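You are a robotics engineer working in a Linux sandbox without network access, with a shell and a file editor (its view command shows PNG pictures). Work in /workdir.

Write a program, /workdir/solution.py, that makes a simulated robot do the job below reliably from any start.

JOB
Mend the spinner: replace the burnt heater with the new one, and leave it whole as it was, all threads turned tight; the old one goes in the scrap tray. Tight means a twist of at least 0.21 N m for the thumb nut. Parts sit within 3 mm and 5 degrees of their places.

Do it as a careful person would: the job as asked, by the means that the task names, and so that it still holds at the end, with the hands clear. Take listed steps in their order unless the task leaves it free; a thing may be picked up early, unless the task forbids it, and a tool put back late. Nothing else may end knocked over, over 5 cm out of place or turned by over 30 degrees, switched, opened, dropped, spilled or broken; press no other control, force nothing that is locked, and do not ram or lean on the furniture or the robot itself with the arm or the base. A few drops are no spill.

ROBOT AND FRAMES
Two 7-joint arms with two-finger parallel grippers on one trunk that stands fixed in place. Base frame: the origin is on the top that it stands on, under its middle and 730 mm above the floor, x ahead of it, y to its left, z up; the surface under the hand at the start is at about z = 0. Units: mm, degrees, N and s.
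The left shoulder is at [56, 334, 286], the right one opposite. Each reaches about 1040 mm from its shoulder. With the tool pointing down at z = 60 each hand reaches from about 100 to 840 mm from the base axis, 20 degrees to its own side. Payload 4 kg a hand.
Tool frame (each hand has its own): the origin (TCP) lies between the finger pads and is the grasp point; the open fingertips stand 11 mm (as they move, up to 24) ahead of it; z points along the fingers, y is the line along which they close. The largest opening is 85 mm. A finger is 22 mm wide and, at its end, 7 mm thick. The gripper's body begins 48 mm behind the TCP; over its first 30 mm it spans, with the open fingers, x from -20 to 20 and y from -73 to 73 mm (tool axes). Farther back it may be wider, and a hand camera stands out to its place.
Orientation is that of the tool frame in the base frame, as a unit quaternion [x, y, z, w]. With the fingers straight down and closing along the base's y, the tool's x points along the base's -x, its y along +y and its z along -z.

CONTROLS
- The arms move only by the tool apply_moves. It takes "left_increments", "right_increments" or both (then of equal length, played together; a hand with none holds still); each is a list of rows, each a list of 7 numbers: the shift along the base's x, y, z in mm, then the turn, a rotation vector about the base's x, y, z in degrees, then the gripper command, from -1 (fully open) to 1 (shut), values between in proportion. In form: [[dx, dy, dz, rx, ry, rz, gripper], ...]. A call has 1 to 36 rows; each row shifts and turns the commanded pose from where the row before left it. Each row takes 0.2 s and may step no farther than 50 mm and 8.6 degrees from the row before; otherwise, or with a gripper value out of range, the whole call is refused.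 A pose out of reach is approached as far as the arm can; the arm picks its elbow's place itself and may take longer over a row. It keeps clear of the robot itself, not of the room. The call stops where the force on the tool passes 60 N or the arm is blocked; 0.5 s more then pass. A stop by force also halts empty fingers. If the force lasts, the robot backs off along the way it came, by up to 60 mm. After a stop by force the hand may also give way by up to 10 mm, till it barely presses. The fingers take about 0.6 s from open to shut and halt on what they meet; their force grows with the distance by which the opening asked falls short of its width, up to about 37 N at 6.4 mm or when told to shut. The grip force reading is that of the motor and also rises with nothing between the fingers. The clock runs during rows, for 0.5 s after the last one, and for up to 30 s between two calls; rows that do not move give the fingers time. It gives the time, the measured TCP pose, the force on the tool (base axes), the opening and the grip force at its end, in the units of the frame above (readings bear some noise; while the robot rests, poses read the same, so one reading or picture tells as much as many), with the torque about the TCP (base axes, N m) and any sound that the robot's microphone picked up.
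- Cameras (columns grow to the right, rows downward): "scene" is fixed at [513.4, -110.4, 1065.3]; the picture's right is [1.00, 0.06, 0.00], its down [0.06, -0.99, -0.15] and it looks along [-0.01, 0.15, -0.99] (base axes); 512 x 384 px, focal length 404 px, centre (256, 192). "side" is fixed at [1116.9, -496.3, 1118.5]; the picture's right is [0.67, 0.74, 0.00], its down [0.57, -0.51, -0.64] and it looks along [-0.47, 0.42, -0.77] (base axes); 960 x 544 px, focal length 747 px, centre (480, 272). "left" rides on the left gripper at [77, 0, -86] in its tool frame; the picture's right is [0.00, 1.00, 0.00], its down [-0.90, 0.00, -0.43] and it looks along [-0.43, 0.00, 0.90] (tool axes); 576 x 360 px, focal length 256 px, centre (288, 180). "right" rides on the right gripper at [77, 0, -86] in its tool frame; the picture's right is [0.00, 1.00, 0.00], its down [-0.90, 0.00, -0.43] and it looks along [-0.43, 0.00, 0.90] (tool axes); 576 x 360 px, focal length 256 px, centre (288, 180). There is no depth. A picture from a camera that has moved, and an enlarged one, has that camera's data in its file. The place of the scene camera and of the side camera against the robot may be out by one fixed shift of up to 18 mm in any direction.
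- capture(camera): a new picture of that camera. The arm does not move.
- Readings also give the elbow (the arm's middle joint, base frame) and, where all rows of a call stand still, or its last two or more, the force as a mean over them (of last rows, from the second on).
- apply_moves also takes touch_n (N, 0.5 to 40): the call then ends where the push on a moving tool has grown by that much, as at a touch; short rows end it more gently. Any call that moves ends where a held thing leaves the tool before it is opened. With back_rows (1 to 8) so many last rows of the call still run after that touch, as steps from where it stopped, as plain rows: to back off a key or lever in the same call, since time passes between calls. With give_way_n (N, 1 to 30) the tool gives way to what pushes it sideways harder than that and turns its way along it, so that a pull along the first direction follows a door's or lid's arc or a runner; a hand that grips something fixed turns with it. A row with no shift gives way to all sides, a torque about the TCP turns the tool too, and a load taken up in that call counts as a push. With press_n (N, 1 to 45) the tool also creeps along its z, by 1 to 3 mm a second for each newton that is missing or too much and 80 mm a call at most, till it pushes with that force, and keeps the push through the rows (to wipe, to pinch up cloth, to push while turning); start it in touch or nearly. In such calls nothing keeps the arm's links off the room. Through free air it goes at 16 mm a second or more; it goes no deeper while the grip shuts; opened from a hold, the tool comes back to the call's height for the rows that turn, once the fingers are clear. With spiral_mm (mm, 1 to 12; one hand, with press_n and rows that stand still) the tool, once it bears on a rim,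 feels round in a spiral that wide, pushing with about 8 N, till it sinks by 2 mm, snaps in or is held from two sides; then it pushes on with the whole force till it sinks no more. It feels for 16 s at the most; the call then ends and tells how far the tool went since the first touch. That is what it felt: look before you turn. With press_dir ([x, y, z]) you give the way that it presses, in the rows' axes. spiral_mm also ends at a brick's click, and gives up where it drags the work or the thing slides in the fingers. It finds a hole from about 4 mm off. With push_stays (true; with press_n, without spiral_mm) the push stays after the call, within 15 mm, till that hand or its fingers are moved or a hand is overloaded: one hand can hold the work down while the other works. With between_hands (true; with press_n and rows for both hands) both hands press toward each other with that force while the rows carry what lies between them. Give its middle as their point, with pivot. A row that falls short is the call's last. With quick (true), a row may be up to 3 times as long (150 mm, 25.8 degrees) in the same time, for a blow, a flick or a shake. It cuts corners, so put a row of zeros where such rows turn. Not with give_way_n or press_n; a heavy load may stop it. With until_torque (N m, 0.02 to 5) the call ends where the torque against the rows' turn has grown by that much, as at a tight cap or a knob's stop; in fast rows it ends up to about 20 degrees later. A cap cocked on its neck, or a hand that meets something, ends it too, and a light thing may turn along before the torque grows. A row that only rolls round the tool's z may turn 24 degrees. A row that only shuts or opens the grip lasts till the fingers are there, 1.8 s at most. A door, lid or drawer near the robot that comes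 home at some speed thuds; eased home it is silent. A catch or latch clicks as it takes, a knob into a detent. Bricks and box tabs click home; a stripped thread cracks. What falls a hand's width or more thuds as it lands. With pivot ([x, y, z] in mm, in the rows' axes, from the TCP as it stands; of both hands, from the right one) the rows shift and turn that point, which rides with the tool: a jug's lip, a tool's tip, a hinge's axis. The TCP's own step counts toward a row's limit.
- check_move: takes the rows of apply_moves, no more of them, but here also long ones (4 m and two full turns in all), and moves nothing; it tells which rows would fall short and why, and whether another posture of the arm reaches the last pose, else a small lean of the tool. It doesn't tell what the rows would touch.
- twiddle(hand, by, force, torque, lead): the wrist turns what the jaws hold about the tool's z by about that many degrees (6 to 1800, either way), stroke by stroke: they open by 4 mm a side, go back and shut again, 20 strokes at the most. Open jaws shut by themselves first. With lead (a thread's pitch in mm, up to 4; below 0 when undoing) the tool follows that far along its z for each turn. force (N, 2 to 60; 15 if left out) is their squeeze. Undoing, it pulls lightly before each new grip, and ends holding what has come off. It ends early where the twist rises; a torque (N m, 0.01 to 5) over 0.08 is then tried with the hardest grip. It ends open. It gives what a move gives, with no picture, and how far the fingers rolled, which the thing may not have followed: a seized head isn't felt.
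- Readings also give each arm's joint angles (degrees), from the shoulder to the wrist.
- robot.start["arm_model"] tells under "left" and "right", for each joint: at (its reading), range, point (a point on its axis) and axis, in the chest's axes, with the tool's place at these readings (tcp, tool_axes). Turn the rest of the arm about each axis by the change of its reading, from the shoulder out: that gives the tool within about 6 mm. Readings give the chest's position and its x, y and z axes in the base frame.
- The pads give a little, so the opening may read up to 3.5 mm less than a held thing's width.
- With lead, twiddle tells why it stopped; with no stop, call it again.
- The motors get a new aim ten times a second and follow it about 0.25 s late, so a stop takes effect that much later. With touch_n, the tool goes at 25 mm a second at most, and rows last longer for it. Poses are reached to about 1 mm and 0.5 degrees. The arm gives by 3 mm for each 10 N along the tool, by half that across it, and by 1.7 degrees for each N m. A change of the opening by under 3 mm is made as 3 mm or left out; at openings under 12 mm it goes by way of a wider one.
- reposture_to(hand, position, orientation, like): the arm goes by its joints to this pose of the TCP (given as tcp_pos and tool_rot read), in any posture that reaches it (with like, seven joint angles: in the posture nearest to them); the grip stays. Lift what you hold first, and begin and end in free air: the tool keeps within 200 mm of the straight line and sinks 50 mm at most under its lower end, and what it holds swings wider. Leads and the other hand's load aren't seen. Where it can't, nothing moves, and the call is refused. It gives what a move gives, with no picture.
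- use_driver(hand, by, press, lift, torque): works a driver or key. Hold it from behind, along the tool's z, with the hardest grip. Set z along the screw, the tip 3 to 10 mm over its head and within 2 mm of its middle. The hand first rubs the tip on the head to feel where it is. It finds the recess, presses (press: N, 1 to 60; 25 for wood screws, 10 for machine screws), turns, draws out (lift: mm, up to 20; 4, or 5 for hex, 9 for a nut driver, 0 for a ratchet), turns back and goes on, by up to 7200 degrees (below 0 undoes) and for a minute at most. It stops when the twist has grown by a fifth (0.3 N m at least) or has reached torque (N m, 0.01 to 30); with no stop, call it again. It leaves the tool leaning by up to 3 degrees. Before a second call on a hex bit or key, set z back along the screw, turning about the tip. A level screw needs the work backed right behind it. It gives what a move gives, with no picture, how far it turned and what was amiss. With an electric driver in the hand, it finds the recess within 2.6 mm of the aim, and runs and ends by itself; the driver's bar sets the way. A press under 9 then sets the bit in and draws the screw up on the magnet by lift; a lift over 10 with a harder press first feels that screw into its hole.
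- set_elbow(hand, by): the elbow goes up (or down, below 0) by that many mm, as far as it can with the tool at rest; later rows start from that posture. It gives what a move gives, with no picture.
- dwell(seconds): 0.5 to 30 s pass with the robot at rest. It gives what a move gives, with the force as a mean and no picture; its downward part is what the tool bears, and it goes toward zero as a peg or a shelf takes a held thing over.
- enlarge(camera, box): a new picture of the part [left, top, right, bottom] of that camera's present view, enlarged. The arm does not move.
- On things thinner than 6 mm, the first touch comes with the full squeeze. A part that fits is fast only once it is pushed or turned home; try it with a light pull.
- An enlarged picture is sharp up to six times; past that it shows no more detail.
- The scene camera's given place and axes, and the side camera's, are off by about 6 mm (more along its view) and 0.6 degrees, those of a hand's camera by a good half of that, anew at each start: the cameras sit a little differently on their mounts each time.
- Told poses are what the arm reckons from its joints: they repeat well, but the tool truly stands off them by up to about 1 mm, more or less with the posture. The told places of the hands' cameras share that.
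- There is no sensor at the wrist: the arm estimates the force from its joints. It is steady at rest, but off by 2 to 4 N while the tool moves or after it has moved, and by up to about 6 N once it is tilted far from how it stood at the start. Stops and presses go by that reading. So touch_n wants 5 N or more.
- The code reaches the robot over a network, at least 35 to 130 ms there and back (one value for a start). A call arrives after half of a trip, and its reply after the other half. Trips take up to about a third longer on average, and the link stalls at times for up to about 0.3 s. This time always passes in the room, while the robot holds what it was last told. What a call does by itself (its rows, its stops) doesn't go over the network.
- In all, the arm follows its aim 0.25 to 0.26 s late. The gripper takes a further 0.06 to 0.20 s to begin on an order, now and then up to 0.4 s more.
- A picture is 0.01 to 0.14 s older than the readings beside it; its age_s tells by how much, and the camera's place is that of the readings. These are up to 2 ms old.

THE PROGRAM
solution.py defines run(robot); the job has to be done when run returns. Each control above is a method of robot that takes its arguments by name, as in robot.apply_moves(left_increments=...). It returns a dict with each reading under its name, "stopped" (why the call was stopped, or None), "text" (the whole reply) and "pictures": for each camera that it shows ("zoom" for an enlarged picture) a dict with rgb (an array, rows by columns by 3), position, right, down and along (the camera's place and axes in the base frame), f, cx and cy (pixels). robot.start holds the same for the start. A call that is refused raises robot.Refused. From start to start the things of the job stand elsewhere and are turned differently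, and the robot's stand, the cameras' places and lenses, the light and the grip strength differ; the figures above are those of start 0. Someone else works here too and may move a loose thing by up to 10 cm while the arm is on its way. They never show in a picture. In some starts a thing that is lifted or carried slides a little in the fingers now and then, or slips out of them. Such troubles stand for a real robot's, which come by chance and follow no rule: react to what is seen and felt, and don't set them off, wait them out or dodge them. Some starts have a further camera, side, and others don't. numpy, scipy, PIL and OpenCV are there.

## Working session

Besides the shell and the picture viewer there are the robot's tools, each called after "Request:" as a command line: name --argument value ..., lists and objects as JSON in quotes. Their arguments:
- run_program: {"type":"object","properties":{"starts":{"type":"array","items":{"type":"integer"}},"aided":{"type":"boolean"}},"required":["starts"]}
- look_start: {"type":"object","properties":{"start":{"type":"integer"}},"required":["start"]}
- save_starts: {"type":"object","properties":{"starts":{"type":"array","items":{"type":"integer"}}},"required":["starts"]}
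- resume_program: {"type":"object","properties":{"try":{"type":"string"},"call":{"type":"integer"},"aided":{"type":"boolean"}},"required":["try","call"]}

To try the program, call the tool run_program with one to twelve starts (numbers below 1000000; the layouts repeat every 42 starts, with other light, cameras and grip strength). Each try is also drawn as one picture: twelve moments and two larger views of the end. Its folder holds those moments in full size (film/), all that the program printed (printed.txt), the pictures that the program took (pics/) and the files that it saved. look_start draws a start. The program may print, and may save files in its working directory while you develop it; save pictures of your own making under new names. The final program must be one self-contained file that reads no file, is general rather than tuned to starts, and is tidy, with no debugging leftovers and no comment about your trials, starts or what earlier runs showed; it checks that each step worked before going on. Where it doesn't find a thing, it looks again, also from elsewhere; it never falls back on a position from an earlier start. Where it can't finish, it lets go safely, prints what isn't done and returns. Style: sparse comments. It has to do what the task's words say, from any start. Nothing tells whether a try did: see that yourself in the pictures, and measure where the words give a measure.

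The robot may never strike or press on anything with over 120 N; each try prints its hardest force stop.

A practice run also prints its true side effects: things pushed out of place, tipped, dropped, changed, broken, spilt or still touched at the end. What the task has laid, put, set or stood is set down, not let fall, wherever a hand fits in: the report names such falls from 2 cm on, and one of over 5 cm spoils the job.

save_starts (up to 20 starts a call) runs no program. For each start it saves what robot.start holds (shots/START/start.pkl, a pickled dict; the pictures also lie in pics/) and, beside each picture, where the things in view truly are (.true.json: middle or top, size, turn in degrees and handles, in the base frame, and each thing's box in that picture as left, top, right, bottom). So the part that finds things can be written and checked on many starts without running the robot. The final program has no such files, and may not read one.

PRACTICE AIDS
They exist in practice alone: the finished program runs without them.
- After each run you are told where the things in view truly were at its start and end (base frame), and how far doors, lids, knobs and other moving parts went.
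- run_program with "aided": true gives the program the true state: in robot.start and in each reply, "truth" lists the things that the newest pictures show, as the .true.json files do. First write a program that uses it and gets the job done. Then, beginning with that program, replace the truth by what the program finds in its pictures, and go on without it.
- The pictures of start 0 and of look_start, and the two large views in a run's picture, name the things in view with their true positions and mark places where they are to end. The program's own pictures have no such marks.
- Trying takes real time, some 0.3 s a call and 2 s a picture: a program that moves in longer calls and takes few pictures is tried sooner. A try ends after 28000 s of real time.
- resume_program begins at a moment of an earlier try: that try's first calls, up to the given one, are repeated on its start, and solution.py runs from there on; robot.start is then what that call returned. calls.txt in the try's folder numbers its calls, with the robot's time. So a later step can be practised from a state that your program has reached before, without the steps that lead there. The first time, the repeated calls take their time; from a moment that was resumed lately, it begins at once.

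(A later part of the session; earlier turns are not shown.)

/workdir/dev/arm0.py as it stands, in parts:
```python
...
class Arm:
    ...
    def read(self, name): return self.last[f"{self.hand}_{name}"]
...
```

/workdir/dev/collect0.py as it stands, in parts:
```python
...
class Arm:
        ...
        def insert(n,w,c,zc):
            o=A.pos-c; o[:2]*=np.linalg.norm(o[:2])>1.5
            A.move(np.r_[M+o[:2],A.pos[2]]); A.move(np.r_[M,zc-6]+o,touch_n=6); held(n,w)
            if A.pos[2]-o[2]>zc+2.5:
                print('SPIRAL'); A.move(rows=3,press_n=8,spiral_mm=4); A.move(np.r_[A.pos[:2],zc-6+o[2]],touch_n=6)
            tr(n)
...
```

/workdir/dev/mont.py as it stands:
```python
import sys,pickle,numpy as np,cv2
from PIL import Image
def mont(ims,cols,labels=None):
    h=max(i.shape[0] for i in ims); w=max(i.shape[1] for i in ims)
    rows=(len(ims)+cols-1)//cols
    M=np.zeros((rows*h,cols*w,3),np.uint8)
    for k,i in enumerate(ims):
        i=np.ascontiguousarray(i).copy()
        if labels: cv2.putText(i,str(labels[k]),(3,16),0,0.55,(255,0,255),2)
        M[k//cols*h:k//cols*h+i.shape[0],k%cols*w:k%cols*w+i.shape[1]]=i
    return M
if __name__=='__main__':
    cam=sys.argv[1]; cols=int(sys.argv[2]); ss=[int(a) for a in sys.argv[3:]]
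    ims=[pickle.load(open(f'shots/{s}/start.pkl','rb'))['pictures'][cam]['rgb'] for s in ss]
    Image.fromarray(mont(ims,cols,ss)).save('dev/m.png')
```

View /workdir/dev/m1.png

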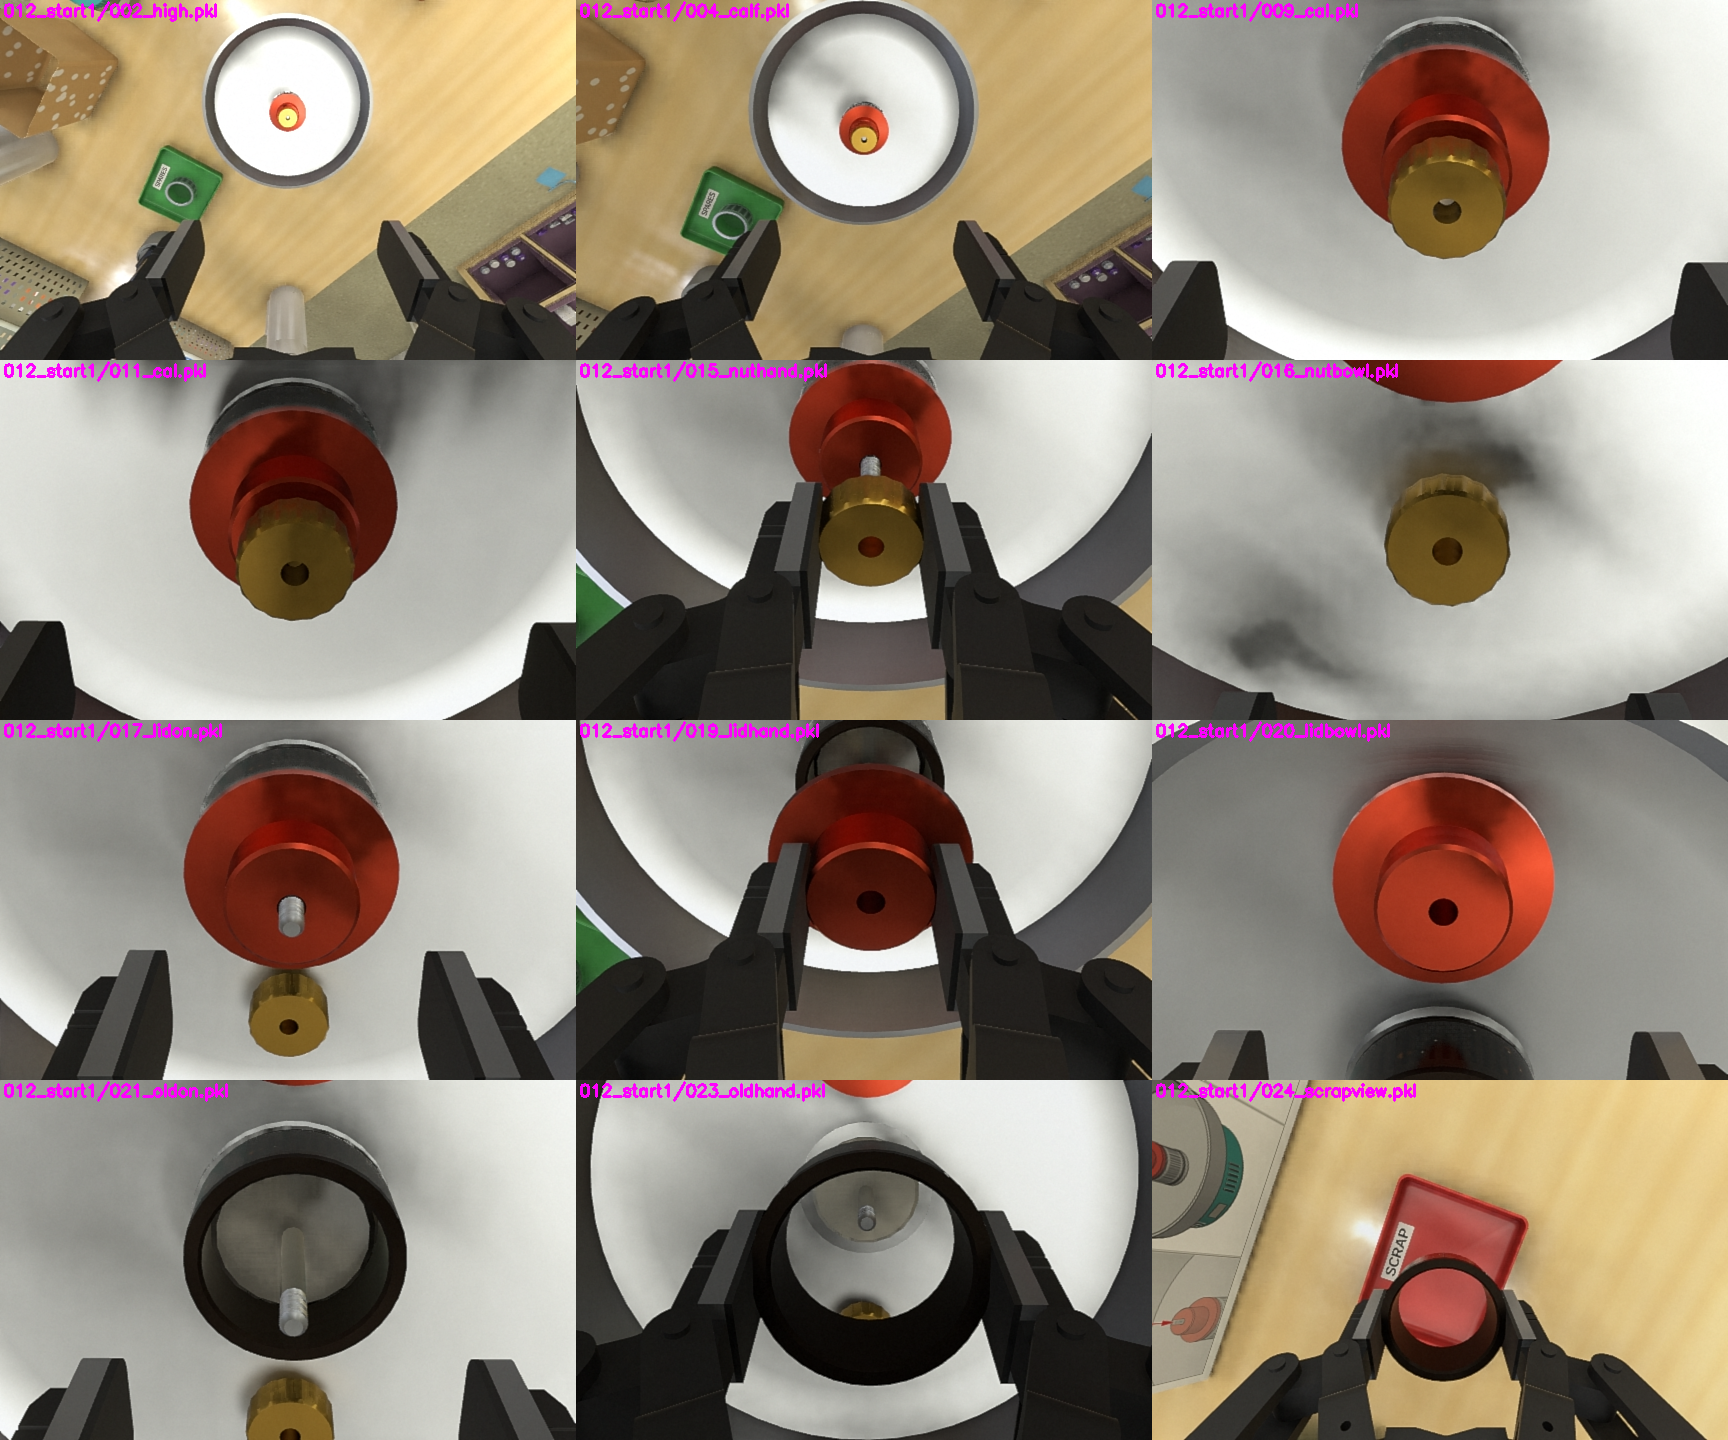

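View /workdir/dev/m.png

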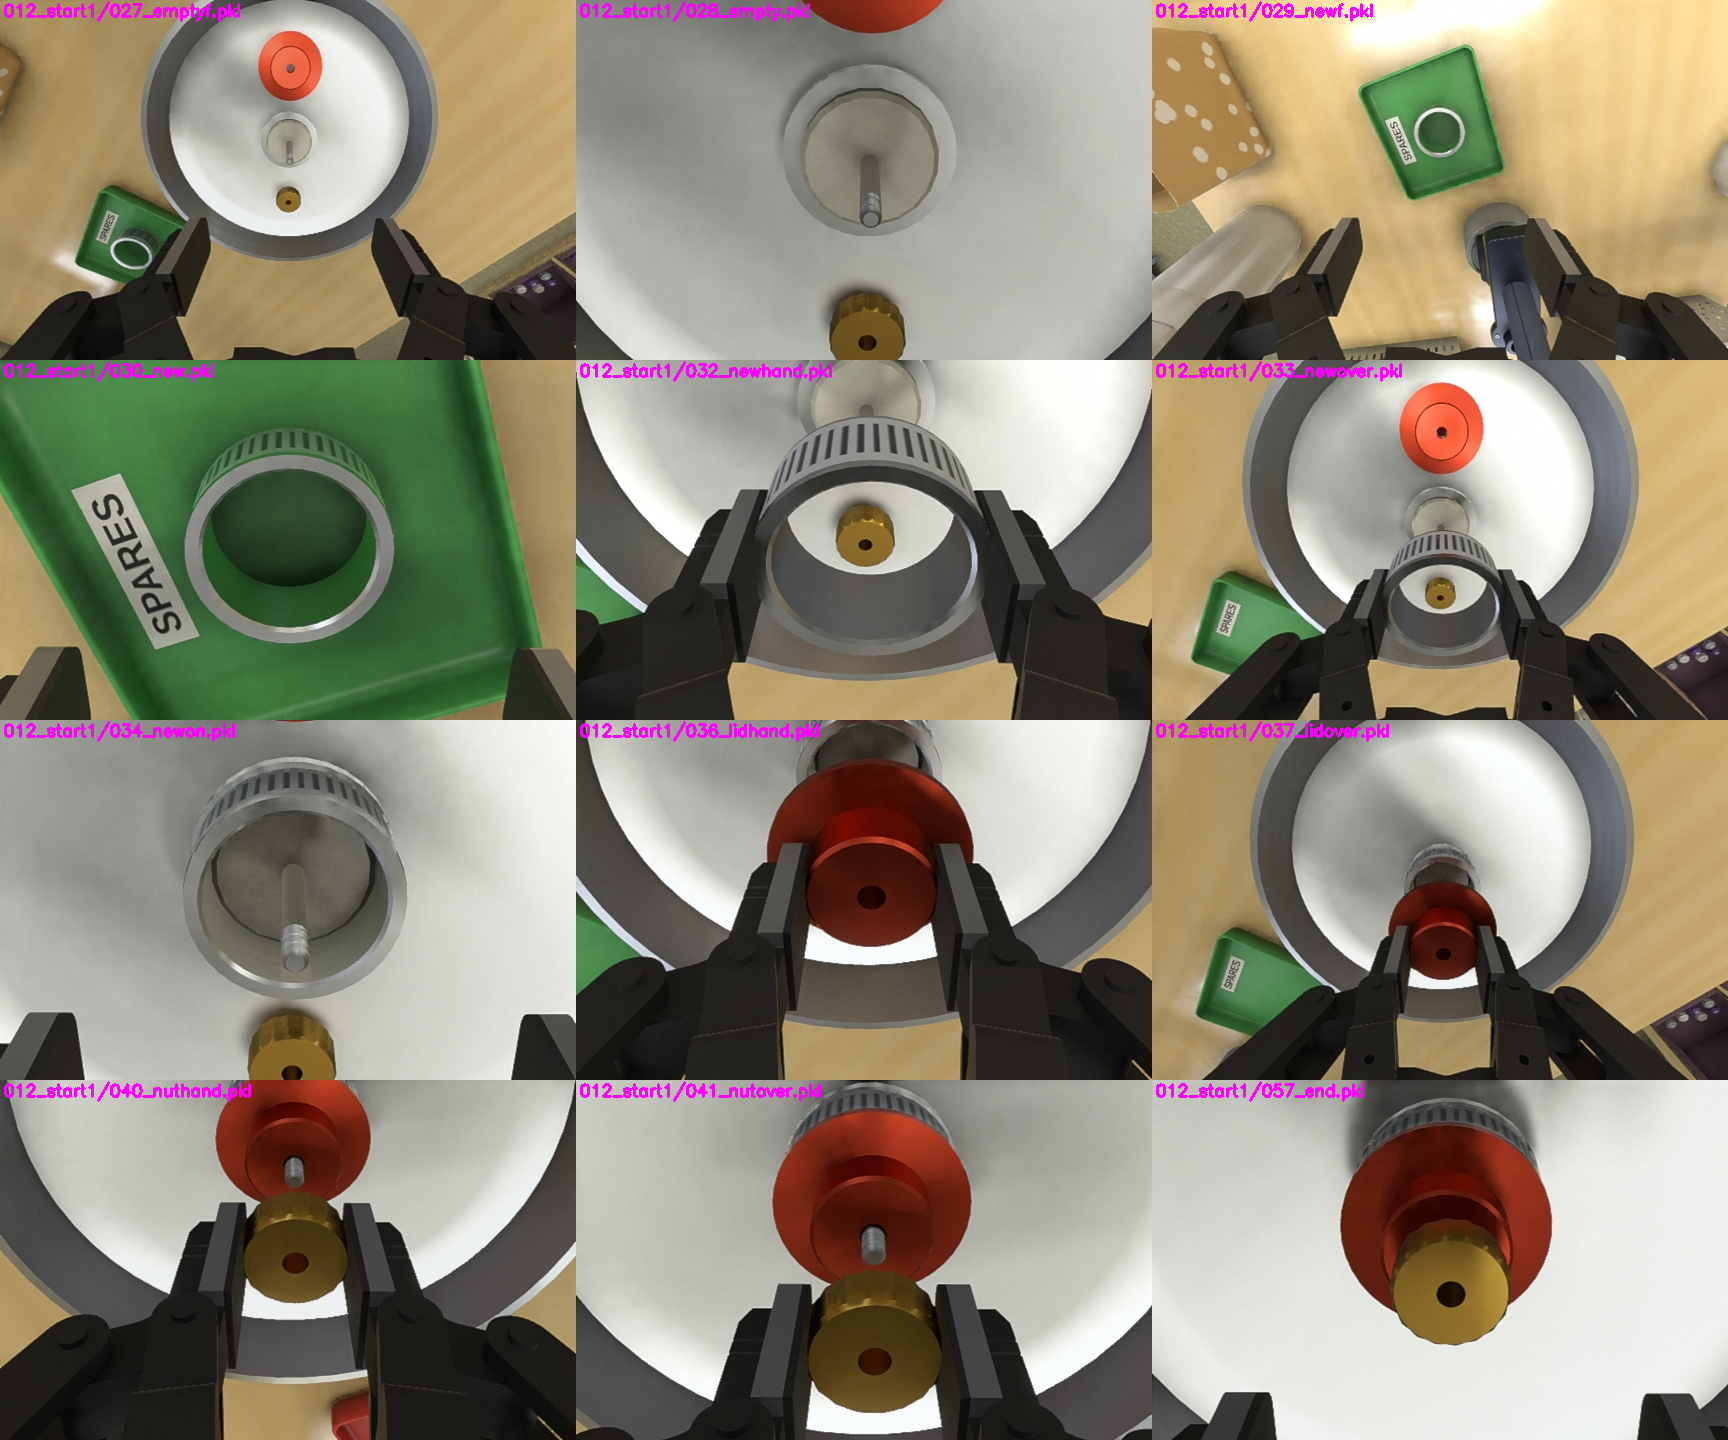

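```bash
cd /workdir; python3 - <<'EOF'
import pickle,numpy as np
d=pickle.load(open('runs/012_start1/009_cal.pkl','rb'))
print({k:v for k,v in d['pic'].items() if k!='rgb'}); print(d['read']['right_tcp_pos'],d['read']['right_tool_rot'])
d=pickle.load(open('runs/012_start1/008_calf.pkl','rb'))
print({k:v for k,v in d['pic'].items() if k!='rgb'})
s=pickle.load(open('shots/0/start.pkl','rb'))
print(s.keys()); print(s['arm_model']['right'])
print({k:v for k,v in s['pictures']['right'].items() if k!='rgb'})
EOF
grep -h -o "stopped in row[^']*" runs/012*/printed.txt | sed 's/[0-9.]\+/N/g' | sort | uniq -c; grep -h "w 2[67]" runs/012_start*/printed.txt | head -0; for s in 1 4 8 38; do python3 -c "
import pickle,glob
f=sorted(glob.glob('runs/012_start$s/*hand.pkl')+glob.glob('runs/012_start$s/*pull.pkl'))[0]
print(pickle.load(open(f,'rb'))['read']['right_grasp_force'])"; done
```

```text
{'position': array([501.2,  54.5, 253.3]), 'right': array([ 0.6578, -0.7532,  0.0025]), 'down': array([-0.6809, -0.5932,  0.4295]), 'along': array([-0.322 , -0.2842, -0.9031]), 'f': 661.1, 'cx': 289.3, 'cy': 158.0, 'age_s': 0.037}
[443.1, 4.5, 165.9] [0.936, 0.351, 0.001, 0.002]
{'position': array([501.2,  54.5, 253.3]), 'right': array([ 0.6578, -0.7532,  0.0025]), 'down': array([-0.6809, -0.5932,  0.4295]), 'along': array([-0.3221, -0.2842, -0.9031]), 'f': 255.9, 'cx': 288.0, 'cy': 180.0, 'age_s': 0.044}
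dict_keys(['stopped', 'text', 't', 'left_tcp_pos', 'left_tool_rot', 'left_contact_force', 'left_moment', 'left_gripper_width', 'left_grasp_force', 'left_joint angles', 'left_elbow', 'right_tcp_pos', 'right_tool_rot', 'right_contact_force', 'right_moment', 'right_gripper_width', 'right_grasp_force', 'right_joint angles', 'right_elbow', 'chest position', 'chest axes', 'pictures', 'arm_model'])
{'at': [16.53, 8.25, -22.71, 80.3, 3.18, 92.07, 141.13], 'range': [[-175.0, 175.0], [-126.0, 126.0], [-175.0, 175.0], [2.0, 145.0], [-175.0, 175.0], [-117.0, 117.0], [-175.0, 175.0]], 'point': [[60.0, -330.0, -128.3], [61.5, -335.2, 0.0], [92.3, -332.7, 208.2], [117.2, -319.1, 416.8], [275.3, -183.4, 424.7], [357.6, -116.7, 428.5], [357.5, -116.6, 261.1]], 'axis': [[0.0, 0.0, 1.0], [-0.2845, 0.9587, 0.0], [-0.1376, -0.0408, -0.9896], [-0.6287, 0.7757, 0.0554], [-0.7777, -0.6276, -0.0362], [-0.6281, 0.7782, -0.0001], [0.0, 0.0, 1.0]], 'slides': [False, False, False, False, False, False, False], 'tcp': [357.5, -116.6, 119.0], 'tool_axes': [[-1.0, -0.0006, 0.0], [-0.0006, 1.0, 0.0], [0.0, 0.0, -1.0]]}
{'position': array([ 281.1, -117.2,  491.7]), 'right': array([-2.e-04,  1.e+00, -6.e-04]), 'down': array([9.021e-01, 5.000e-04, 4.315e-01]), 'along': array([ 4.315e-01, -5.000e-04, -9.021e-01]), 'f': 255.9, 'cx': 288.0, 'cy': 180.0, 'age_s': 0.025}
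      2 stopped in row N (right hand): it sank and bears again, or is held from two sides; the commanded pose is now the measured one
     20 stopped in row N (right hand): the force on the tool changed by as much as was asked; the commanded pose now lies on the row
      3 stopped in row N (right hand): the torque grew by the amount asked; the commanded pose is now the measured one
47.5
44.2
44.2
48.0
```

```bash
cd /workdir; python3 - <<'EOF'
import pickle,numpy as np,glob
np.set_printoptions(precision=2,suppress=True)
s_,c_=0.4315,0.9021
for s in (1,4,8,38):
    A=[];b=[];cm=[];tags=[]
    for f in sorted(glob.glob(f'runs/012_start{s}/*.pkl')):
        if 'scene' in f: continue
        d=pickle.load(open(f,'rb')); p=d['pic']
        R=np.c_[-c_*p['down']-s_*p['along'],p['right'],-s_*p['down']+c_*p['along']]
        A.append(np.c_[R,np.eye(3)[:,:2]]); b.append(p['position']-d['read']['right_tcp_pos']); cm.append(p['position']-d['pos']); tags.append(f[-14:])
    x=np.linalg.lstsq(np.vstack(A),np.hstack(b),rcond=None)[0]
    r=np.array(b)-np.array(A)@x
    print(s,x,'resid vs tcp',r.std(0))
    r2=np.array(cm)-np.array(A)@x
    if s==1:
        for t,a,c in list(zip(tags,r,r2))[:40:2]: print(t,a,c)
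EOF
```

```text
1 [ 76.87   0.01 -87.15   0.59  -0.77] resid vs tcp [0.16 0.2  0.25]
1/002_high.pkl [-0.07 -0.21  0.31] [-0.27  0.59 -0.09]
t1/005_cal.pkl [0.02 0.15 0.37] [-0.28  0.15  0.37]
t1/007_cal.pkl [-0.07  0.06  0.01] [0.03 0.56 0.41]
t1/009_cal.pkl [-0.1   0.18  0.08] [-0.    0.68  0.98]
t1/011_cal.pkl [-0.01  0.07  0.08] [0.29 0.47 0.98]
1/013_pull.pkl [-0.05 -0.29 -0.05] [-0.65  0.31 -1.22]
15_nuthand.pkl [ 0.39 -0.06  0.04] [-0.11  0.24 -0.86]
/017_lidon.pkl [-0.3  -0.08 -0.08] [ 0.4  -0.38 -0.58]
19_lidhand.pkl [-0.14  0.01 -0.04] [-0.44 -0.59  0.16]
/021_oldon.pkl [ 0.17  0.02 -0.01] [ 0.27 -0.08  0.29]
23_oldhand.pkl [0.11 0.31 0.11] [ 0.48 -0.08  0.24]
25_oldhand.pkl [-0.05  0.22 -0.89] [-0.43 -0.5  -1.37]
027_emptyf.pkl [ 0.17 -0.18  0.1 ] [-0.63 -0.38 -0.4 ]
1/029_newf.pkl [-0.02 -0.1   0.3 ] [-1.82 -1.    0.  ]
31_newhand.pkl [-0.09 -0.16  0.03] [-0.89 -0.96 -0.87]
33_newover.pkl [-0.1  -0.19  0.34] [-0.2  -0.49 -0.66]
35_lidbowl.pkl [-0.2  -0.58  0.12] [-0.35 -0.57  1.02]
37_lidover.pkl [-0.09 -0.32  0.1 ] [-1.39 -0.62  0.2 ]
39_nutbowl.pkl [-0.21  0.1   0.24] [1.03 0.17 0.24]
41_nutover.pkl [-0.19  0.11  0.07] [ 0.31 -0.09 -0.23]
4 [ 76.97  -0.02 -86.87  -0.17  -0.68] resid vs tcp [0.17 0.17 0.19]
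8 [ 77.03   0.05 -87.29  -0.17   1.12] resid vs tcp [0.21 0.22 0.18]
38 [ 76.97  -0.06 -87.33   0.16  -0.98] resid vs tcp [0.29 0.18 0.91]
```

```bash
cd /workdir; cat > dev/vis.py <<'EOF'
import cv2
import numpy as np
from scipy.optimize import least_squares
from scipy.signal import fftconvolve
from scipy.spatial.transform import Rotation as Rot

UP = np.array([0.0, 0.0, 1.0])


class View:
    """A picture and its camera; mount corrects the told pose (shift, then turn, in camera axes)."""

    def __init__(self, picture, mount=np.zeros(6), shift=np.zeros(3)):
        self.rgb = np.ascontiguousarray(picture["rgb"], np.uint8)
        self.lab = cv2.cvtColor(self.rgb, cv2.COLOR_RGB2LAB).astype(np.float32)
        self.told = np.array(picture["position"], float), np.array([picture[k] for k in ("right", "down", "along")], float)
        self.f, self.centre = picture["f"], np.array([picture["cx"], picture["cy"]]) - 0.5
        self.correct(mount, shift)

    def correct(self, mount, shift):
        place, axes = self.told
        self.place = place + mount[:3] @ axes - shift
        self.axes = Rot.from_rotvec(mount[3:], degrees=True).as_matrix() @ axes

    def project(self, points):
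        c = (points - self.place) @ self.axes.T
        return self.f * c[..., :2] / np.maximum(c[..., 2:], 1.0) + self.centre

    def pixel_size(self, point):
        return max((point - self.place) @ self.axes[2], 30.0) / self.f

    def sample(self, image, uv):
        u, v = np.clip(uv, -9, 9999).astype(np.float32).transpose(2, 0, 1)
        inside = (u > 1) & (v > 1) & (u < image.shape[1] - 2) & (v < image.shape[0] - 2)
        return cv2.remap(image, u, v, cv2.INTER_LINEAR, borderMode=cv2.BORDER_REPLICATE), inside

    def plan(self, image, middle, cells, step):
        """The picture laid out on the level plane through middle; rows run along x."""
        k = np.arange(-cells, cells + 1) * step
        grid = middle + np.stack(np.meshgrid(k, k, [0.0], indexing="ij"), -1)[:, :, 0]
        blur = max(0.5 * step / self.pixel_size(middle), 0.5)
        return self.sample(cv2.GaussianBlur(image, (0, 0), blur), self.project(grid))


def match_rings(view, rings, guess, reach):
    """The place within reach of guess, at its height, where the picture's edges follow the rings best."""
    step = max(max(r for r, _ in rings) / 45, 0.6, reach / 250)
    n = int(reach / step) + 1
    score = 0
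    for radius, height in rings:
        m = int(radius / step) + 3
        plan, inside = view.plan(view.lab, guess + height * UP, n + m, step)
        g = cv2.Sobel(plan, -1, 0, 1) + 1j * cv2.Sobel(plan, -1, 1, 0)
        field = (g * g).sum(-1) / ((abs(g) ** 2).sum(-1) + 25.0 ** 2) * inside
        k = np.arange(-m, m + 1)
        w = k[:, None] + 1j * k
        band = np.exp(-0.5 * ((abs(w) - radius / step) / 0.7) ** 2)
        score = score + fftconvolve(field, band / band.sum() * np.exp(-2j * np.angle(w)), "valid").real
    i, j = np.unravel_index(score.argmax(), score.shape)
    return guess + np.array([i - n, j - n, 0]) * step, score[i, j] / len(rings)


def ring_points(rings, place, turn=Rot.identity(), count=72, phase=0.0):
    a = np.arange(count) * 2 * np.pi / count + phase
    return place + turn.apply(np.vstack([np.c_[r * np.cos(a), r * np.sin(a), np.full(count, h)] for r, h in rings]))


def find_edges(view, rings, place, turn, window):
    """For each point of the rings: the nearest clear edge across it, that direction, and a weight."""
    size = view.pixel_size(place + turn.apply(rings[0][1] * UP))
    uv = view.project(ring_points(rings, place, turn))
    along = view.project(ring_points(rings, place, turn, phase=0.01)) - uv
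    along /= np.linalg.norm(along, axis=1, keepdims=True) + 1e-9
    across = along[:, ::-1] * [1, -1]
    half = max(window / size, 2.0)
    s = np.arange(-np.ceil(2 * half) - 2, np.ceil(2 * half) + 3) / 2
    strips = [view.sample(view.lab, (uv + t * along)[:, None] + s[:, None] * across[:, None]) for t in (-1.5, 0, 1.5)]
    profile = sum(p for p, _ in strips) / 3
    slope = np.linalg.norm(profile[:, 3:] - profile[:, :-3], axis=-1)
    s = (s[3:] + s[:-3]) / 2
    peak = np.zeros_like(slope)
    peak[:, 1:-1] = (slope[:, 1:-1] >= slope[:, :-2]) & (slope[:, 1:-1] >= slope[:, 2:])
    merit = peak * np.sqrt(slope) * np.exp(-0.5 * (s / half) ** 2)
    i = np.clip(merit.argmax(1), 1, len(s) - 2)
    a, b, c = (slope[np.arange(len(i)), i + k] for k in (-1, 0, 1))
    offset = s[i] + 0.25 * np.clip((a - c) / np.minimum(a - 2 * b + c, -1e-6), -1, 1)
    weight = (merit.max(1) > 0) * strips[1][1].all(1) * np.clip(b / 4 - 1, 0, 1)
    return uv + offset[:, None] * across, across * size, weight


def misfit(view, rings, place, turn, edges):
    points, across, weight = edges
    return ((view.project(ring_points(rings, place, turn)) - points) * across).sum(1) * weight


def fit_rings(view, rings, place, turn=Rot.identity(), free=(0, 1), windows=(2.0, 1.0, 0.5)):
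    """Refines the free ones of x, y, z and the two tilts; also gives the share of the rings that was seen."""
    def pose(values):
        p = np.zeros(6)
        p[list(free)] = values
        return place + p[:3], Rot.from_rotvec(p[3:], degrees=True) * turn
    values = np.zeros(len(free))
    slack = max(0.25, 0.5 * view.pixel_size(place + rings[0][1] * UP))
    for window in windows:
        edges = find_edges(view, rings, *pose(values), window)
        values = least_squares(lambda v: np.r_[misfit(view, rings, *pose(v), edges), 0.02 * v], values,
                               loss="cauchy", f_scale=max(slack, window / 3), max_nfev=20).x
    seen = (edges[2] > 0.5) & (abs(misfit(view, rings, *pose(values), edges)) < slack)
    return *pose(values), seen.reshape(len(rings), -1).mean(1)
EOF
cat > dev/t1.py <<'EOF'
import sys,pickle,glob,time
sys.path.insert(0,'dev')
from vis import *
from mont import mont
np.set_printoptions(precision=2,suppress=True,linewidth=200)
def load(f): return pickle.load(open(f,'rb'))
def tr(d,n): 
    for t in d['truth']:
        if t['name']==n: return np.array(t.get('centre',t.get('top')))
def draw(v,rings,place,turn=Rot.identity(),im=None,col=(0,255,255)):
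    im=v.rgb.copy() if im is None else im
    for p in v.project(ring_points(rings,place,turn,count=36)): cv2.circle(im,(int(round(p[0])),int(round(p[1]))),1,col,-1)
    return im
BOWL=[(109,49),(128,87.5)]
TOP=[(13.8,122),(3.3,122),(29,87.5)]
if __name__=='__main__':
  ims=[]
  for s in (1,4,8,38):
    fs=sorted(glob.glob(f'runs/012_start{s}/*_cal*.pkl')+glob.glob(f'runs/012_start{s}/*high.pkl'))
    for f in fs:
        d=load(f); v=View(d['pic']); M=tr(d,'hire floss maker')*[1,1,0]
        rings=TOP if f.endswith('cal.pkl') else BOWL
        t=time.time(); p,sc=match_rings(v,rings,M,20)
        q,_,seen=fit_rings(v,rings,p,free=(0,1,2),windows=(5,3,1.5,.7) if rings is BOWL else (2,1,.5))
        print(f[9:],p-M,'%.2f'%sc,q-M,seen,'%.2f'%(time.time()-t))
        if s in(4,): ims.append(draw(v,rings,q))
  cv2.imwrite('dev/m.png',mont(ims,3)[...,::-1])
EOF
python3 dev/t1.py
```

```text
start1/002_high.pkl [ 0.   -2.84  0.  ] 0.72 [ 0.48 -2.05 -8.98] [0.14 1.  ] 0.04
start1/004_calf.pkl [ 0.   -2.84  0.  ] 0.72 [ 0.49 -1.95 -6.66] [0.18 0.93] 0.05
start1/005_cal.pkl [ 1.93 -0.64  0.  ] 0.88 [ 1.41 -1.2  -2.43] [0.43 1.   0.99] 0.07
start1/006_calf.pkl [0. 0. 0.] 0.54 [-0.24 -0.5  -0.97] [0.   0.47] 0.06
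start1/007_cal.pkl [0.64 1.93 0.  ] 0.80 [ 1.88  1.49 -2.47] [0.33 1.   0.88] 0.05
start1/008_calf.pkl [ 2.84 -2.84  0.  ] 0.59 [ 3.   -3.16 -1.01] [0.04 0.39] 0.03
start1/009_cal.pkl [ 2.58 -0.64  0.  ] 0.75 [ 0.9  -1.77 -2.77] [0.22 1.   0.83] 0.03
start1/010_calf.pkl [2.84 0.   0.  ] 0.48 [ 1.97 -0.43 -0.87] [0.01 0.36] 0.03
start1/011_cal.pkl [-0.64 -0.64  0.  ] 0.76 [-0.86  0.74 -2.44] [0.18 0.97 0.82] 0.05
start4/002_high.pkl [-8.53 -8.53  0.  ] 0.88 [-8.35 -7.12  1.26] [0.15 0.54] 0.06
start4/004_calf.pkl [-5.69 -8.53  0.  ] 0.77 [-4.15 -7.23 -0.59] [0.15 0.4 ] 0.06
start4/005_cal.pkl [-3.87 -3.22  0.  ] 0.86 [-4.82 -4.6  -5.07] [0.12 1.   0.5 ] 0.06
start4/006_calf.pkl [0. 0. 0.] 0.51 [ 2.24 -1.32  1.32] [0.03 0.36] 0.05
start4/007_cal.pkl [ 3.22 -1.29  0.  ] 0.77 [ 5.09 -2.22 -4.07] [0.42 1.   0.54] 0.03
start4/008_calf.pkl [-2.84  0.    0.  ] 0.59 [-5.22 -1.31 -0.78] [0.08 0.43] 0.03
start4/009_cal.pkl [-1.29 -1.93  0.  ] 0.77 [-3.3  -3.87 -3.66] [0.44 1.   0.49] 0.06
start4/010_calf.pkl [-2.84  2.84  0.  ] 0.58 [-2.68  2.98 -0.59] [0.06 0.33] 0.05
start4/011_cal.pkl [-0.64  1.93  0.  ] 0.76 [-0.85  4.   -3.54] [0.51 1.   0.51] 0.03
start8/002_high.pkl [-2.84 -2.84  0.  ] 0.72 [-4.89 -1.37 -4.35] [0.15 1.  ] 0.03
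start8/004_calf.pkl [-5.69 -2.84  0.  ] 0.73 [-5.19 -1.1  -1.82] [0.15 1.  ] 0.03
start8/005_cal.pkl [-5.16 -0.64  0.  ] 0.88 [-4.45 -0.22  2.35] [0.56 1.   1.  ] 0.03
start8/006_calf.pkl [ 5.69 -2.84  0.  ] 0.59 [ 4.91 -2.26  0.02] [0.06 0.76] 0.04
start8/007_cal.pkl [ 4.51 -2.58  0.  ] 0.75 [ 3.65 -2.28  1.88] [0.31 1.   0.83] 0.05
start8/008_calf.pkl [-2.84 -2.84  0.  ] 0.63 [-2.45 -2.16  3.6 ] [0.08 0.4 ] 0.03
start8/009_cal.pkl [-5.8  -1.29  0.  ] 0.72 [-5.38 -1.    1.96] [0.17 0.99 0.79] 0.03
start8/010_calf.pkl [5.69 8.53 0.  ] 0.49 [ 7.03  8.7  -0.83] [0.11 0.17] 0.04
start8/011_cal.pkl [0.64 7.73 0.  ] 0.68 [0.85 6.35 2.09] [0.25 0.92 0.78] 0.04
start38/002_high.pkl [ 0.   -5.69  0.  ] 0.79 [ 2.04 -6.35 -1.06] [0.21 0.46] 0.06
start38/004_calf.pkl [ 0.   -5.69  0.  ] 0.65 [-0.76 -5.67 -2.9 ] [0.   0.43] 0.06
start38/005_cal.pkl [ 2.58 -1.93  0.  ] 0.84 [ 1.42 -3.53 -5.87] [0.21 0.93 0.85] 0.06
start38/006_calf.pkl [-2.84  0.    0.  ] 0.49 [-1.13  1.05 -1.75] [0.01 0.31] 0.05
start38/007_cal.pkl [0.   1.29 0.  ] 0.75 [ 2.73  1.18 -6.27] [0.4  0.92 0.6 ] 0.05
start38/008_calf.pkl [5.69 2.84 0.  ] 0.42 [ 3.78  0.65 -1.7 ] [0.01 0.25] 0.06
start38/009_cal.pkl [ 3.87 -1.29  0.  ] 0.68 [ 1.89 -3.78 -5.68] [0.4  1.   0.64] 0.03
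start38/010_calf.pkl [0. 0. 0.] 0.50 [ 1.22  0.29 -2.97] [0.1 0.4] 0.04
start38/011_cal.pkl [-1.29 -3.87  0.  ] 0.73 [-2.44 -0.74 -5.44] [0.38 0.86 0.61] 0.03
```

View /workdir/dev/m.png

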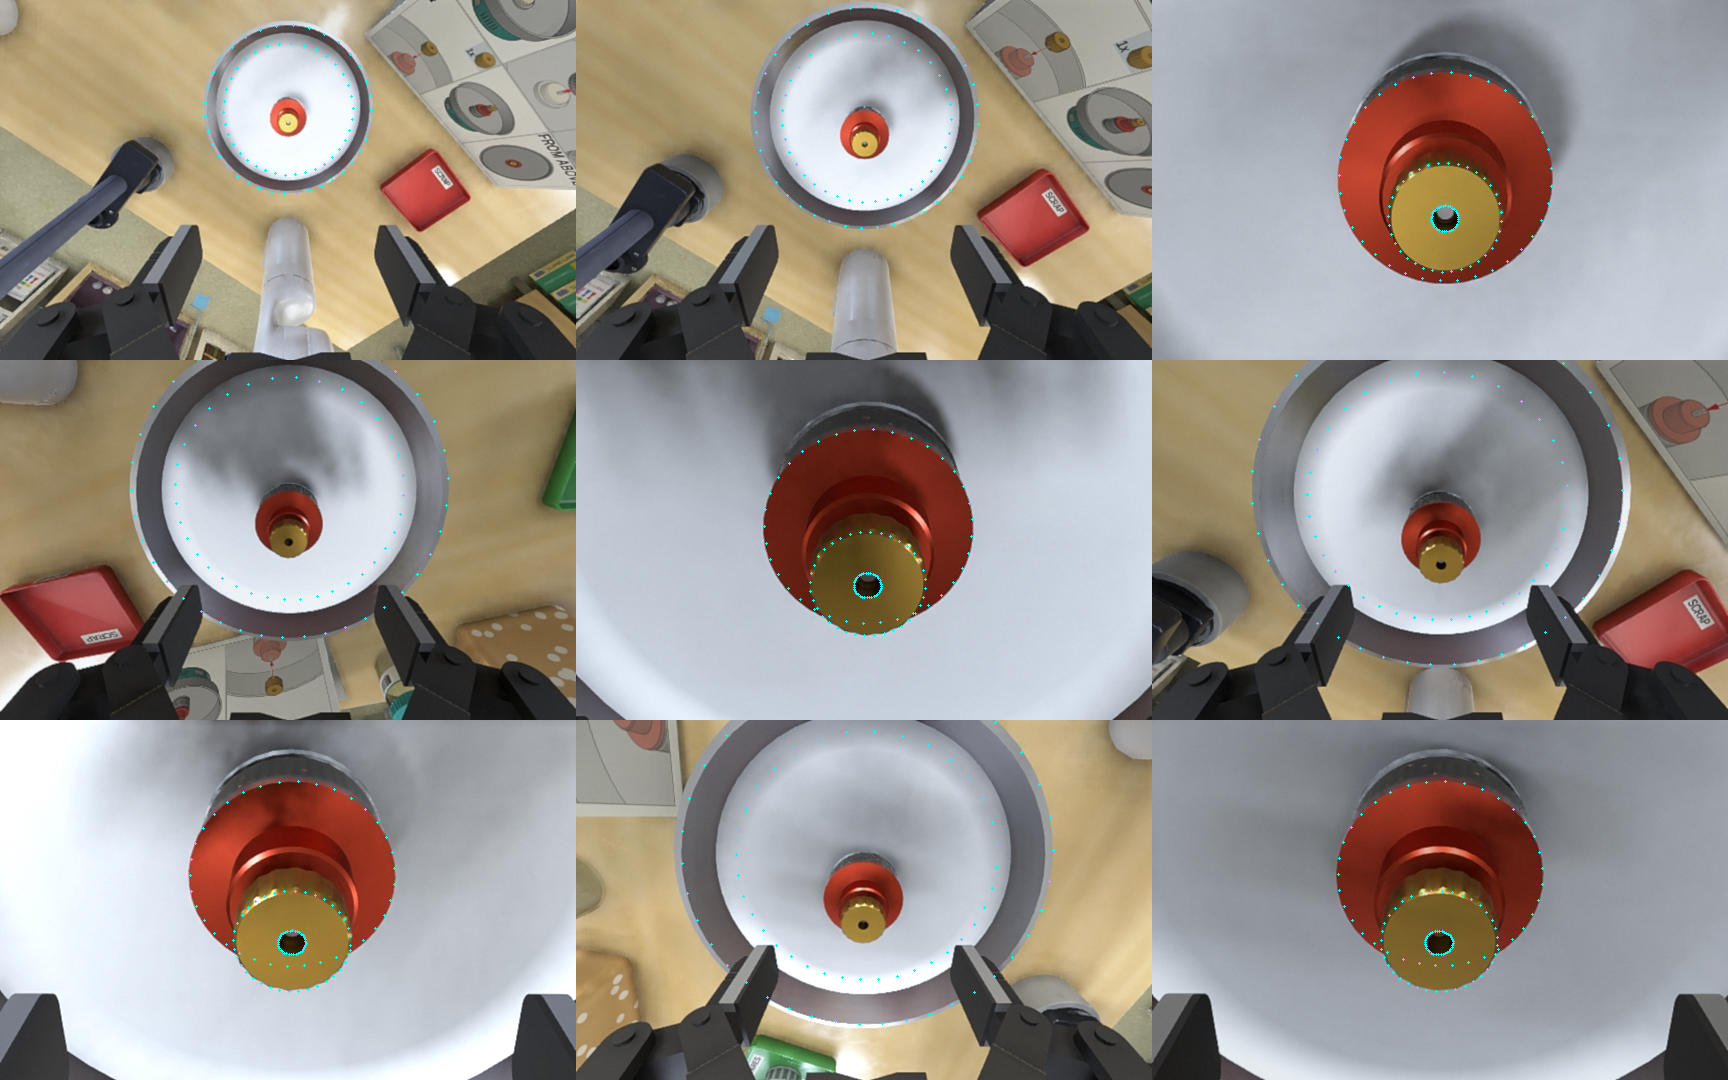

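```bash
cd /workdir; cat > dev/t2.py <<'EOF'
from t1 import *
S=(1,4,8,38)
geo=np.array([[122,49],[128,87.5],[13.4,122],[3.3,122],[29,87.5]],float)
data=[]
def tool_of(p):
    s_,c_=0.4315,0.9021
    return np.c_[-c_*p['down']-s_*p['along'],p['right'],-s_*p['down']+c_*p['along']]
shifts={}
for k,s in enumerate(S):
    fs=sorted(glob.glob(f'runs/012_start{s}/*_cal*.pkl')+glob.glob(f'runs/012_start{s}/*high.pkl'))
    ds=[load(f) for f in fs]
    shifts[s]=np.mean([d['pic']['position']-tool_of(d['pic'])@[77,0,-87]-d['read']['right_tcp_pos'] for d in ds],0)
    for f,d in zip(fs,ds):
        v=View(d['pic'],shift=shifts[s]); M=tr(d,'hire floss maker')*[1,1,0]; idx=[2,3,4] if f.endswith('cal.pkl') else [0,1]
        p,_=match_rings(v,geo[idx],M,20); q,_,seen=fit_rings(v,geo[idx],p,free=(0,1,2),windows=(5,3,1.5) if idx[0]==0 else (2,1,.5))
        data.append([k,v,idx,find_edges(v,geo[idx],q,Rot.identity(),3 if idx[0]==0 else 1),M])
x=np.r_[geo.ravel(),np.concatenate([np.r_[np.zeros(6),[d[4] for d in data if d[0]==k][0][:2]] for k in range(4)]),np.zeros(4)]
I=Rot.identity()
f0=[d[1].f for d in data]
def setup(x,j):
    k,v,idx,e,M=data[j]; g=x[:10].reshape(5,2); p=x[10+8*k:18+8*k]; v.correct(p[:6],shifts[S[k]]); v.f=f0[j]*(1+x[42+k]/100*FF); return v,g[idx],np.r_[p[6:],0]
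def res(x):
    out=[[100*(x[5]-122),100*(x[7]-122)],x[42:]*.01]
    for j in range(len(data)):
        v,g,M=setup(x,j); out.append(misfit(v,g,M,I,data[j][3]))
    return np.concatenate(out)
for FF in (0,1):
  for w in (1.5,1,.7):
    x=least_squares(res,x,loss='cauchy',f_scale=.25,max_nfev=15,x_scale='jac').x
    for j in range(len(data)):
        v,g,M=setup(x,j); data[j][3]=find_edges(v,g,M,I,w)
  print(x[:10].reshape(5,2).T); print(x[10:42].reshape(4,8)); print(x[42:],shifts)
for j in range(len(data)):
    v,g,M=setup(x,j); q,_,seen=fit_rings(v,g,M,windows=(1,.5)); print(S[data[j][0]],q-M,seen)
pickle.dump({s:(x[10+8*k:16+8*k],shifts[s],x[16+8*k:18+8*k]) for k,s in enumerate(S)},open('dev/cal0.pkl','wb'))
EOF
cd /workdir; python3 dev/t2.py
```

```text
[[119.9  131.52  13.18   3.28  29.08]
 [ 57.91  88.22 122.   122.    87.76]]
[[ -13.      0.95   -2.17    0.13   -3.65    7.59  443.12    4.94]
 [  -2.91   -0.5    -3.45   -0.77   -0.92    1.4   267.45 -135.83]
 [ -11.7    -5.37    0.09    0.31   -4.13    8.92  437.99    7.04]
 [ -10.49    2.03   -4.61   -0.14   -2.53    4.68  197.64 -154.96]]
[-0.  0.  0.  0.] {1: array([ 0.52, -0.72,  0.29]), 4: array([-0.22, -0.7 , -0.07]), 8: array([-0.17,  1.11,  0.35]), 38: array([ 0.13, -0.99,  0.13])}
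[[119.56 131.17  13.11   3.27  28.94]
 [ 57.44  87.74 122.   122.    87.78]]
[[ -12.77    1.     -1.65    0.1    -3.59    7.46  443.14    4.97]
 [  -4.04   -0.17   -3.2    -0.86   -1.27    2.18  267.45 -135.82]
 [  -9.1    -5.2     0.02    0.18   -3.35    7.31  437.99    7.03]
 [ -18.04    3.76   -3.91   -0.28   -4.99    9.87  197.62 -154.95]]
[-0.2   0.28  0.58  0.57] {1: array([ 0.52, -0.72,  0.29]), 4: array([-0.22, -0.7 , -0.07]), 8: array([-0.17,  1.11,  0.35]), 38: array([ 0.13, -0.99,  0.13])}
1 [-0.03  0.    0.  ] [1.   0.97]
1 [-0.05  0.04  0.  ] [1.   0.89]
1 [ 0.02 -0.01  0.  ] [1.   1.   0.99]
1 [-0.05  0.24  0.  ] [0.9  0.74]
1 [-0.02  0.    0.  ] [0.9  1.   0.89]
1 [-0.18 -0.06  0.  ] [0.79 0.71]
1 [-0.04 -0.17  0.  ] [0.89 0.99 0.82]
1 [ 0.05 -0.01  0.  ] [0.81 0.64]
1 [ 0.14 -0.06  0.  ] [0.69 0.97 0.79]
4 [-0.08 -0.13  0.  ] [0.97 0.89]
4 [-0.21 -0.23  0.  ] [1.   0.72]
4 [ 0. -0.  0.] [0.97 1.   1.  ]
4 [ 0.29 -0.01  0.  ] [0.79 0.65]
4 [-0.09  0.03  0.  ] [0.79 1.   0.88]
4 [-0.29 -0.23  0.  ] [0.24 0.39]
4 [-0.05 -0.09  0.  ] [0.86 1.   0.81]
4 [0.06 0.43 0.  ] [0.56 0.61]
4 [-0.01 -0.    0.  ] [0.92 1.   0.82]
8 [-0.32 -0.41  0.  ] [0.96 0.36]
8 [-0.25 -0.28  0.  ] [0.58 0.29]
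8 [-0.04  0.03  0.  ] [1. 1. 1.]
8 [ 0.75 -0.03  0.  ] [0.28 0.14]
8 [-0.19 -0.02  0.  ] [0.76 1.   0.83]
8 [-0.35  0.86  0.  ] [0.4  0.31]
8 [-0.15 -0.31  0.  ] [0.86 0.99 0.81]
8 [0.03 0.84 0.  ] [0.17 0.21]
8 [-0.   -0.04  0.  ] [0.9  0.93 0.81]
38 [ 0.14 -0.21  0.  ] [1.   0.67]
38 [-0.16 -0.36  0.  ] [0.99 0.42]
38 [-0.    0.01  0.  ] [0.97 1.   0.93]
38 [ 0.62 -0.24  0.  ] [0.79 0.4 ]
38 [-0.09  0.03  0.  ] [0.88 1.   0.75]
38 [-0.18  0.02  0.  ] [0.71 0.36]
38 [-0.04 -0.01  0.  ] [0.54 1.   0.82]
38 [-0.07  0.34  0.  ] [0.54 0.54]
38 [-0.32 -0.12  0.  ] [0.68 1.   0.68]
```

```bash
cd /workdir; python3 - <<'EOF'
import re
s=open('dev/t2.py').read()
s=s.replace("geo=np.array([[122,49],[128,87.5],[13.4,122],[3.3,122],[29,87.5]],float)","geo=np.array([[120,58],[131.5,88],[13.15,122],[3.28,122],[29,87.8]],float)")
s=s.replace("np.zeros(4)]","np.zeros(8)]")
s=s.replace("v.f=f0[j]*(1+x[42+k]/100*FF);","v.f=f0[j]*(1+x[42+k]/100*FF); v.k1=x[46+k]/100*FF;")
s=s.replace("x[42:]*.01]","x[42:]*.01,(x[10:42].reshape(4,8)[:,:6]*[.1,.1,.1,.7,.7,.7]).ravel()]")
s=s.replace("max_nfev=15","max_nfev=40")
s=s.replace("S=(1,4,8,38)","""S=(1,4,8,38)
def project(self, points):
    c = (points - self.place) @ self.axes.T
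    n= c[..., :2] / np.maximum(c[..., 2:], 1.0)
    return self.f*n*(1+getattr(self,'k1',0)*(n*n).sum(-1,keepdims=True)) + self.centre
View.project=project""")
open('dev/t2.py','w').write(s)
EOF
python3 dev/t2.py
```

```text
[[119.43 131.    13.13   3.27  28.97]
 [ 57.95  88.26 122.   122.    87.76]]
[[  -1.81   -0.17   -2.77    0.18   -0.08    0.09  443.18    4.95]
 [  -0.38   -0.55   -3.58   -0.77   -0.14   -0.28  267.45 -135.86]
 [   2.06   -6.06   -0.45    0.28    0.02    0.24  438.06    7.05]
 [  -3.56    1.54   -4.45   -0.16   -0.32    0.05  197.65 -154.99]]
[ 0.  0.  0.  0.  0.  0.  0. -0.] {1: array([ 0.52, -0.72,  0.29]), 4: array([-0.22, -0.7 , -0.07]), 8: array([-0.17,  1.11,  0.35]), 38: array([ 0.13, -0.99,  0.13])}
[[118.84 130.42  13.03   3.25  28.75]
 [ 57.18  87.37 122.   122.    87.77]]
[[  -1.69    0.4    -2.12    0.     -0.05    0.03  443.2     4.95]
 [  -0.07    0.06   -3.36   -0.95   -0.04   -0.48  267.45 -135.86]
 [  -1.6    -5.4    -0.02    0.09   -1.08    2.54  438.04    7.02]
 [  -3.56    2.18   -5.07   -0.35   -0.33    0.07  197.66 -155.02]]
[0.41 0.62 0.78 1.   0.49 0.4  0.06 0.5 ] {1: array([ 0.52, -0.72,  0.29]), 4: array([-0.22, -0.7 , -0.07]), 8: array([-0.17,  1.11,  0.35]), 38: array([ 0.13, -0.99,  0.13])}
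1 [-0.11 -0.01  0.  ] [1.   0.96]
1 [-0.01  0.09  0.  ] [1.   0.89]
1 [ 0.04 -0.01  0.  ] [1.   1.   0.99]
1 [-0.07  0.28  0.  ] [0.9  0.72]
1 [-0.01  0.    0.  ] [0.92 1.   0.85]
1 [-0.16  0.    0.  ] [0.76 0.65]
1 [-0.08 -0.14  0.  ] [0.89 0.99 0.83]
1 [ 0.01 -0.06  0.  ] [0.78 0.62]
1 [ 0.14 -0.06  0.  ] [0.71 0.99 0.82]
4 [0.02 0.07 0.  ] [1.   0.97]
4 [-0.03 -0.07  0.  ] [1.   0.94]
4 [0.03 0.   0.  ] [1.   1.   0.99]
4 [-0.01  0.03  0.  ] [1.   0.75]
4 [-0.08  0.04  0.  ] [0.76 1.   0.88]
4 [0.02 0.02 0.  ] [0.81 0.69]
4 [-0.05 -0.06  0.  ] [0.88 1.   0.81]
4 [0.13 0.1  0.  ] [0.81 0.6 ]
4 [-0.   -0.01  0.  ] [0.86 1.   0.82]
8 [-0.07 -0.16  0.  ] [1.   0.92]
8 [0.04 0.09 0.  ] [1.   0.89]
8 [-0.05  0.05  0.  ] [1. 1. 1.]
8 [0.25 0.14 0.  ] [0.93 0.74]
8 [-0.19 -0.01  0.  ] [0.76 1.   0.85]
8 [-0.07 -0.24  0.  ] [0.65 0.58]
8 [-0.16 -0.3   0.  ] [0.89 0.99 0.81]
8 [0.29 0.25 0.  ] [0.81 0.71]
8 [-0.01 -0.08  0.  ] [0.88 0.93 0.81]
38 [ 0.13 -0.02  0.  ] [1.   0.78]
38 [-0.04 -0.21  0.  ] [1.   0.81]
38 [ 0.05 -0.03  0.  ] [0.96 1.   1.  ]
38 [ 0.42 -0.36  0.  ] [0.81 0.67]
38 [-0.09  0.04  0.  ] [0.92 1.   0.86]
38 [-0.05  0.33  0.  ] [0.79 0.62]
38 [-0.07  0.03  0.  ] [0.53 1.   0.82]
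38 [0.24 0.24 0.  ] [0.79 0.67]
38 [-0.29 -0.03  0.  ] [0.69 1.   0.82]
```

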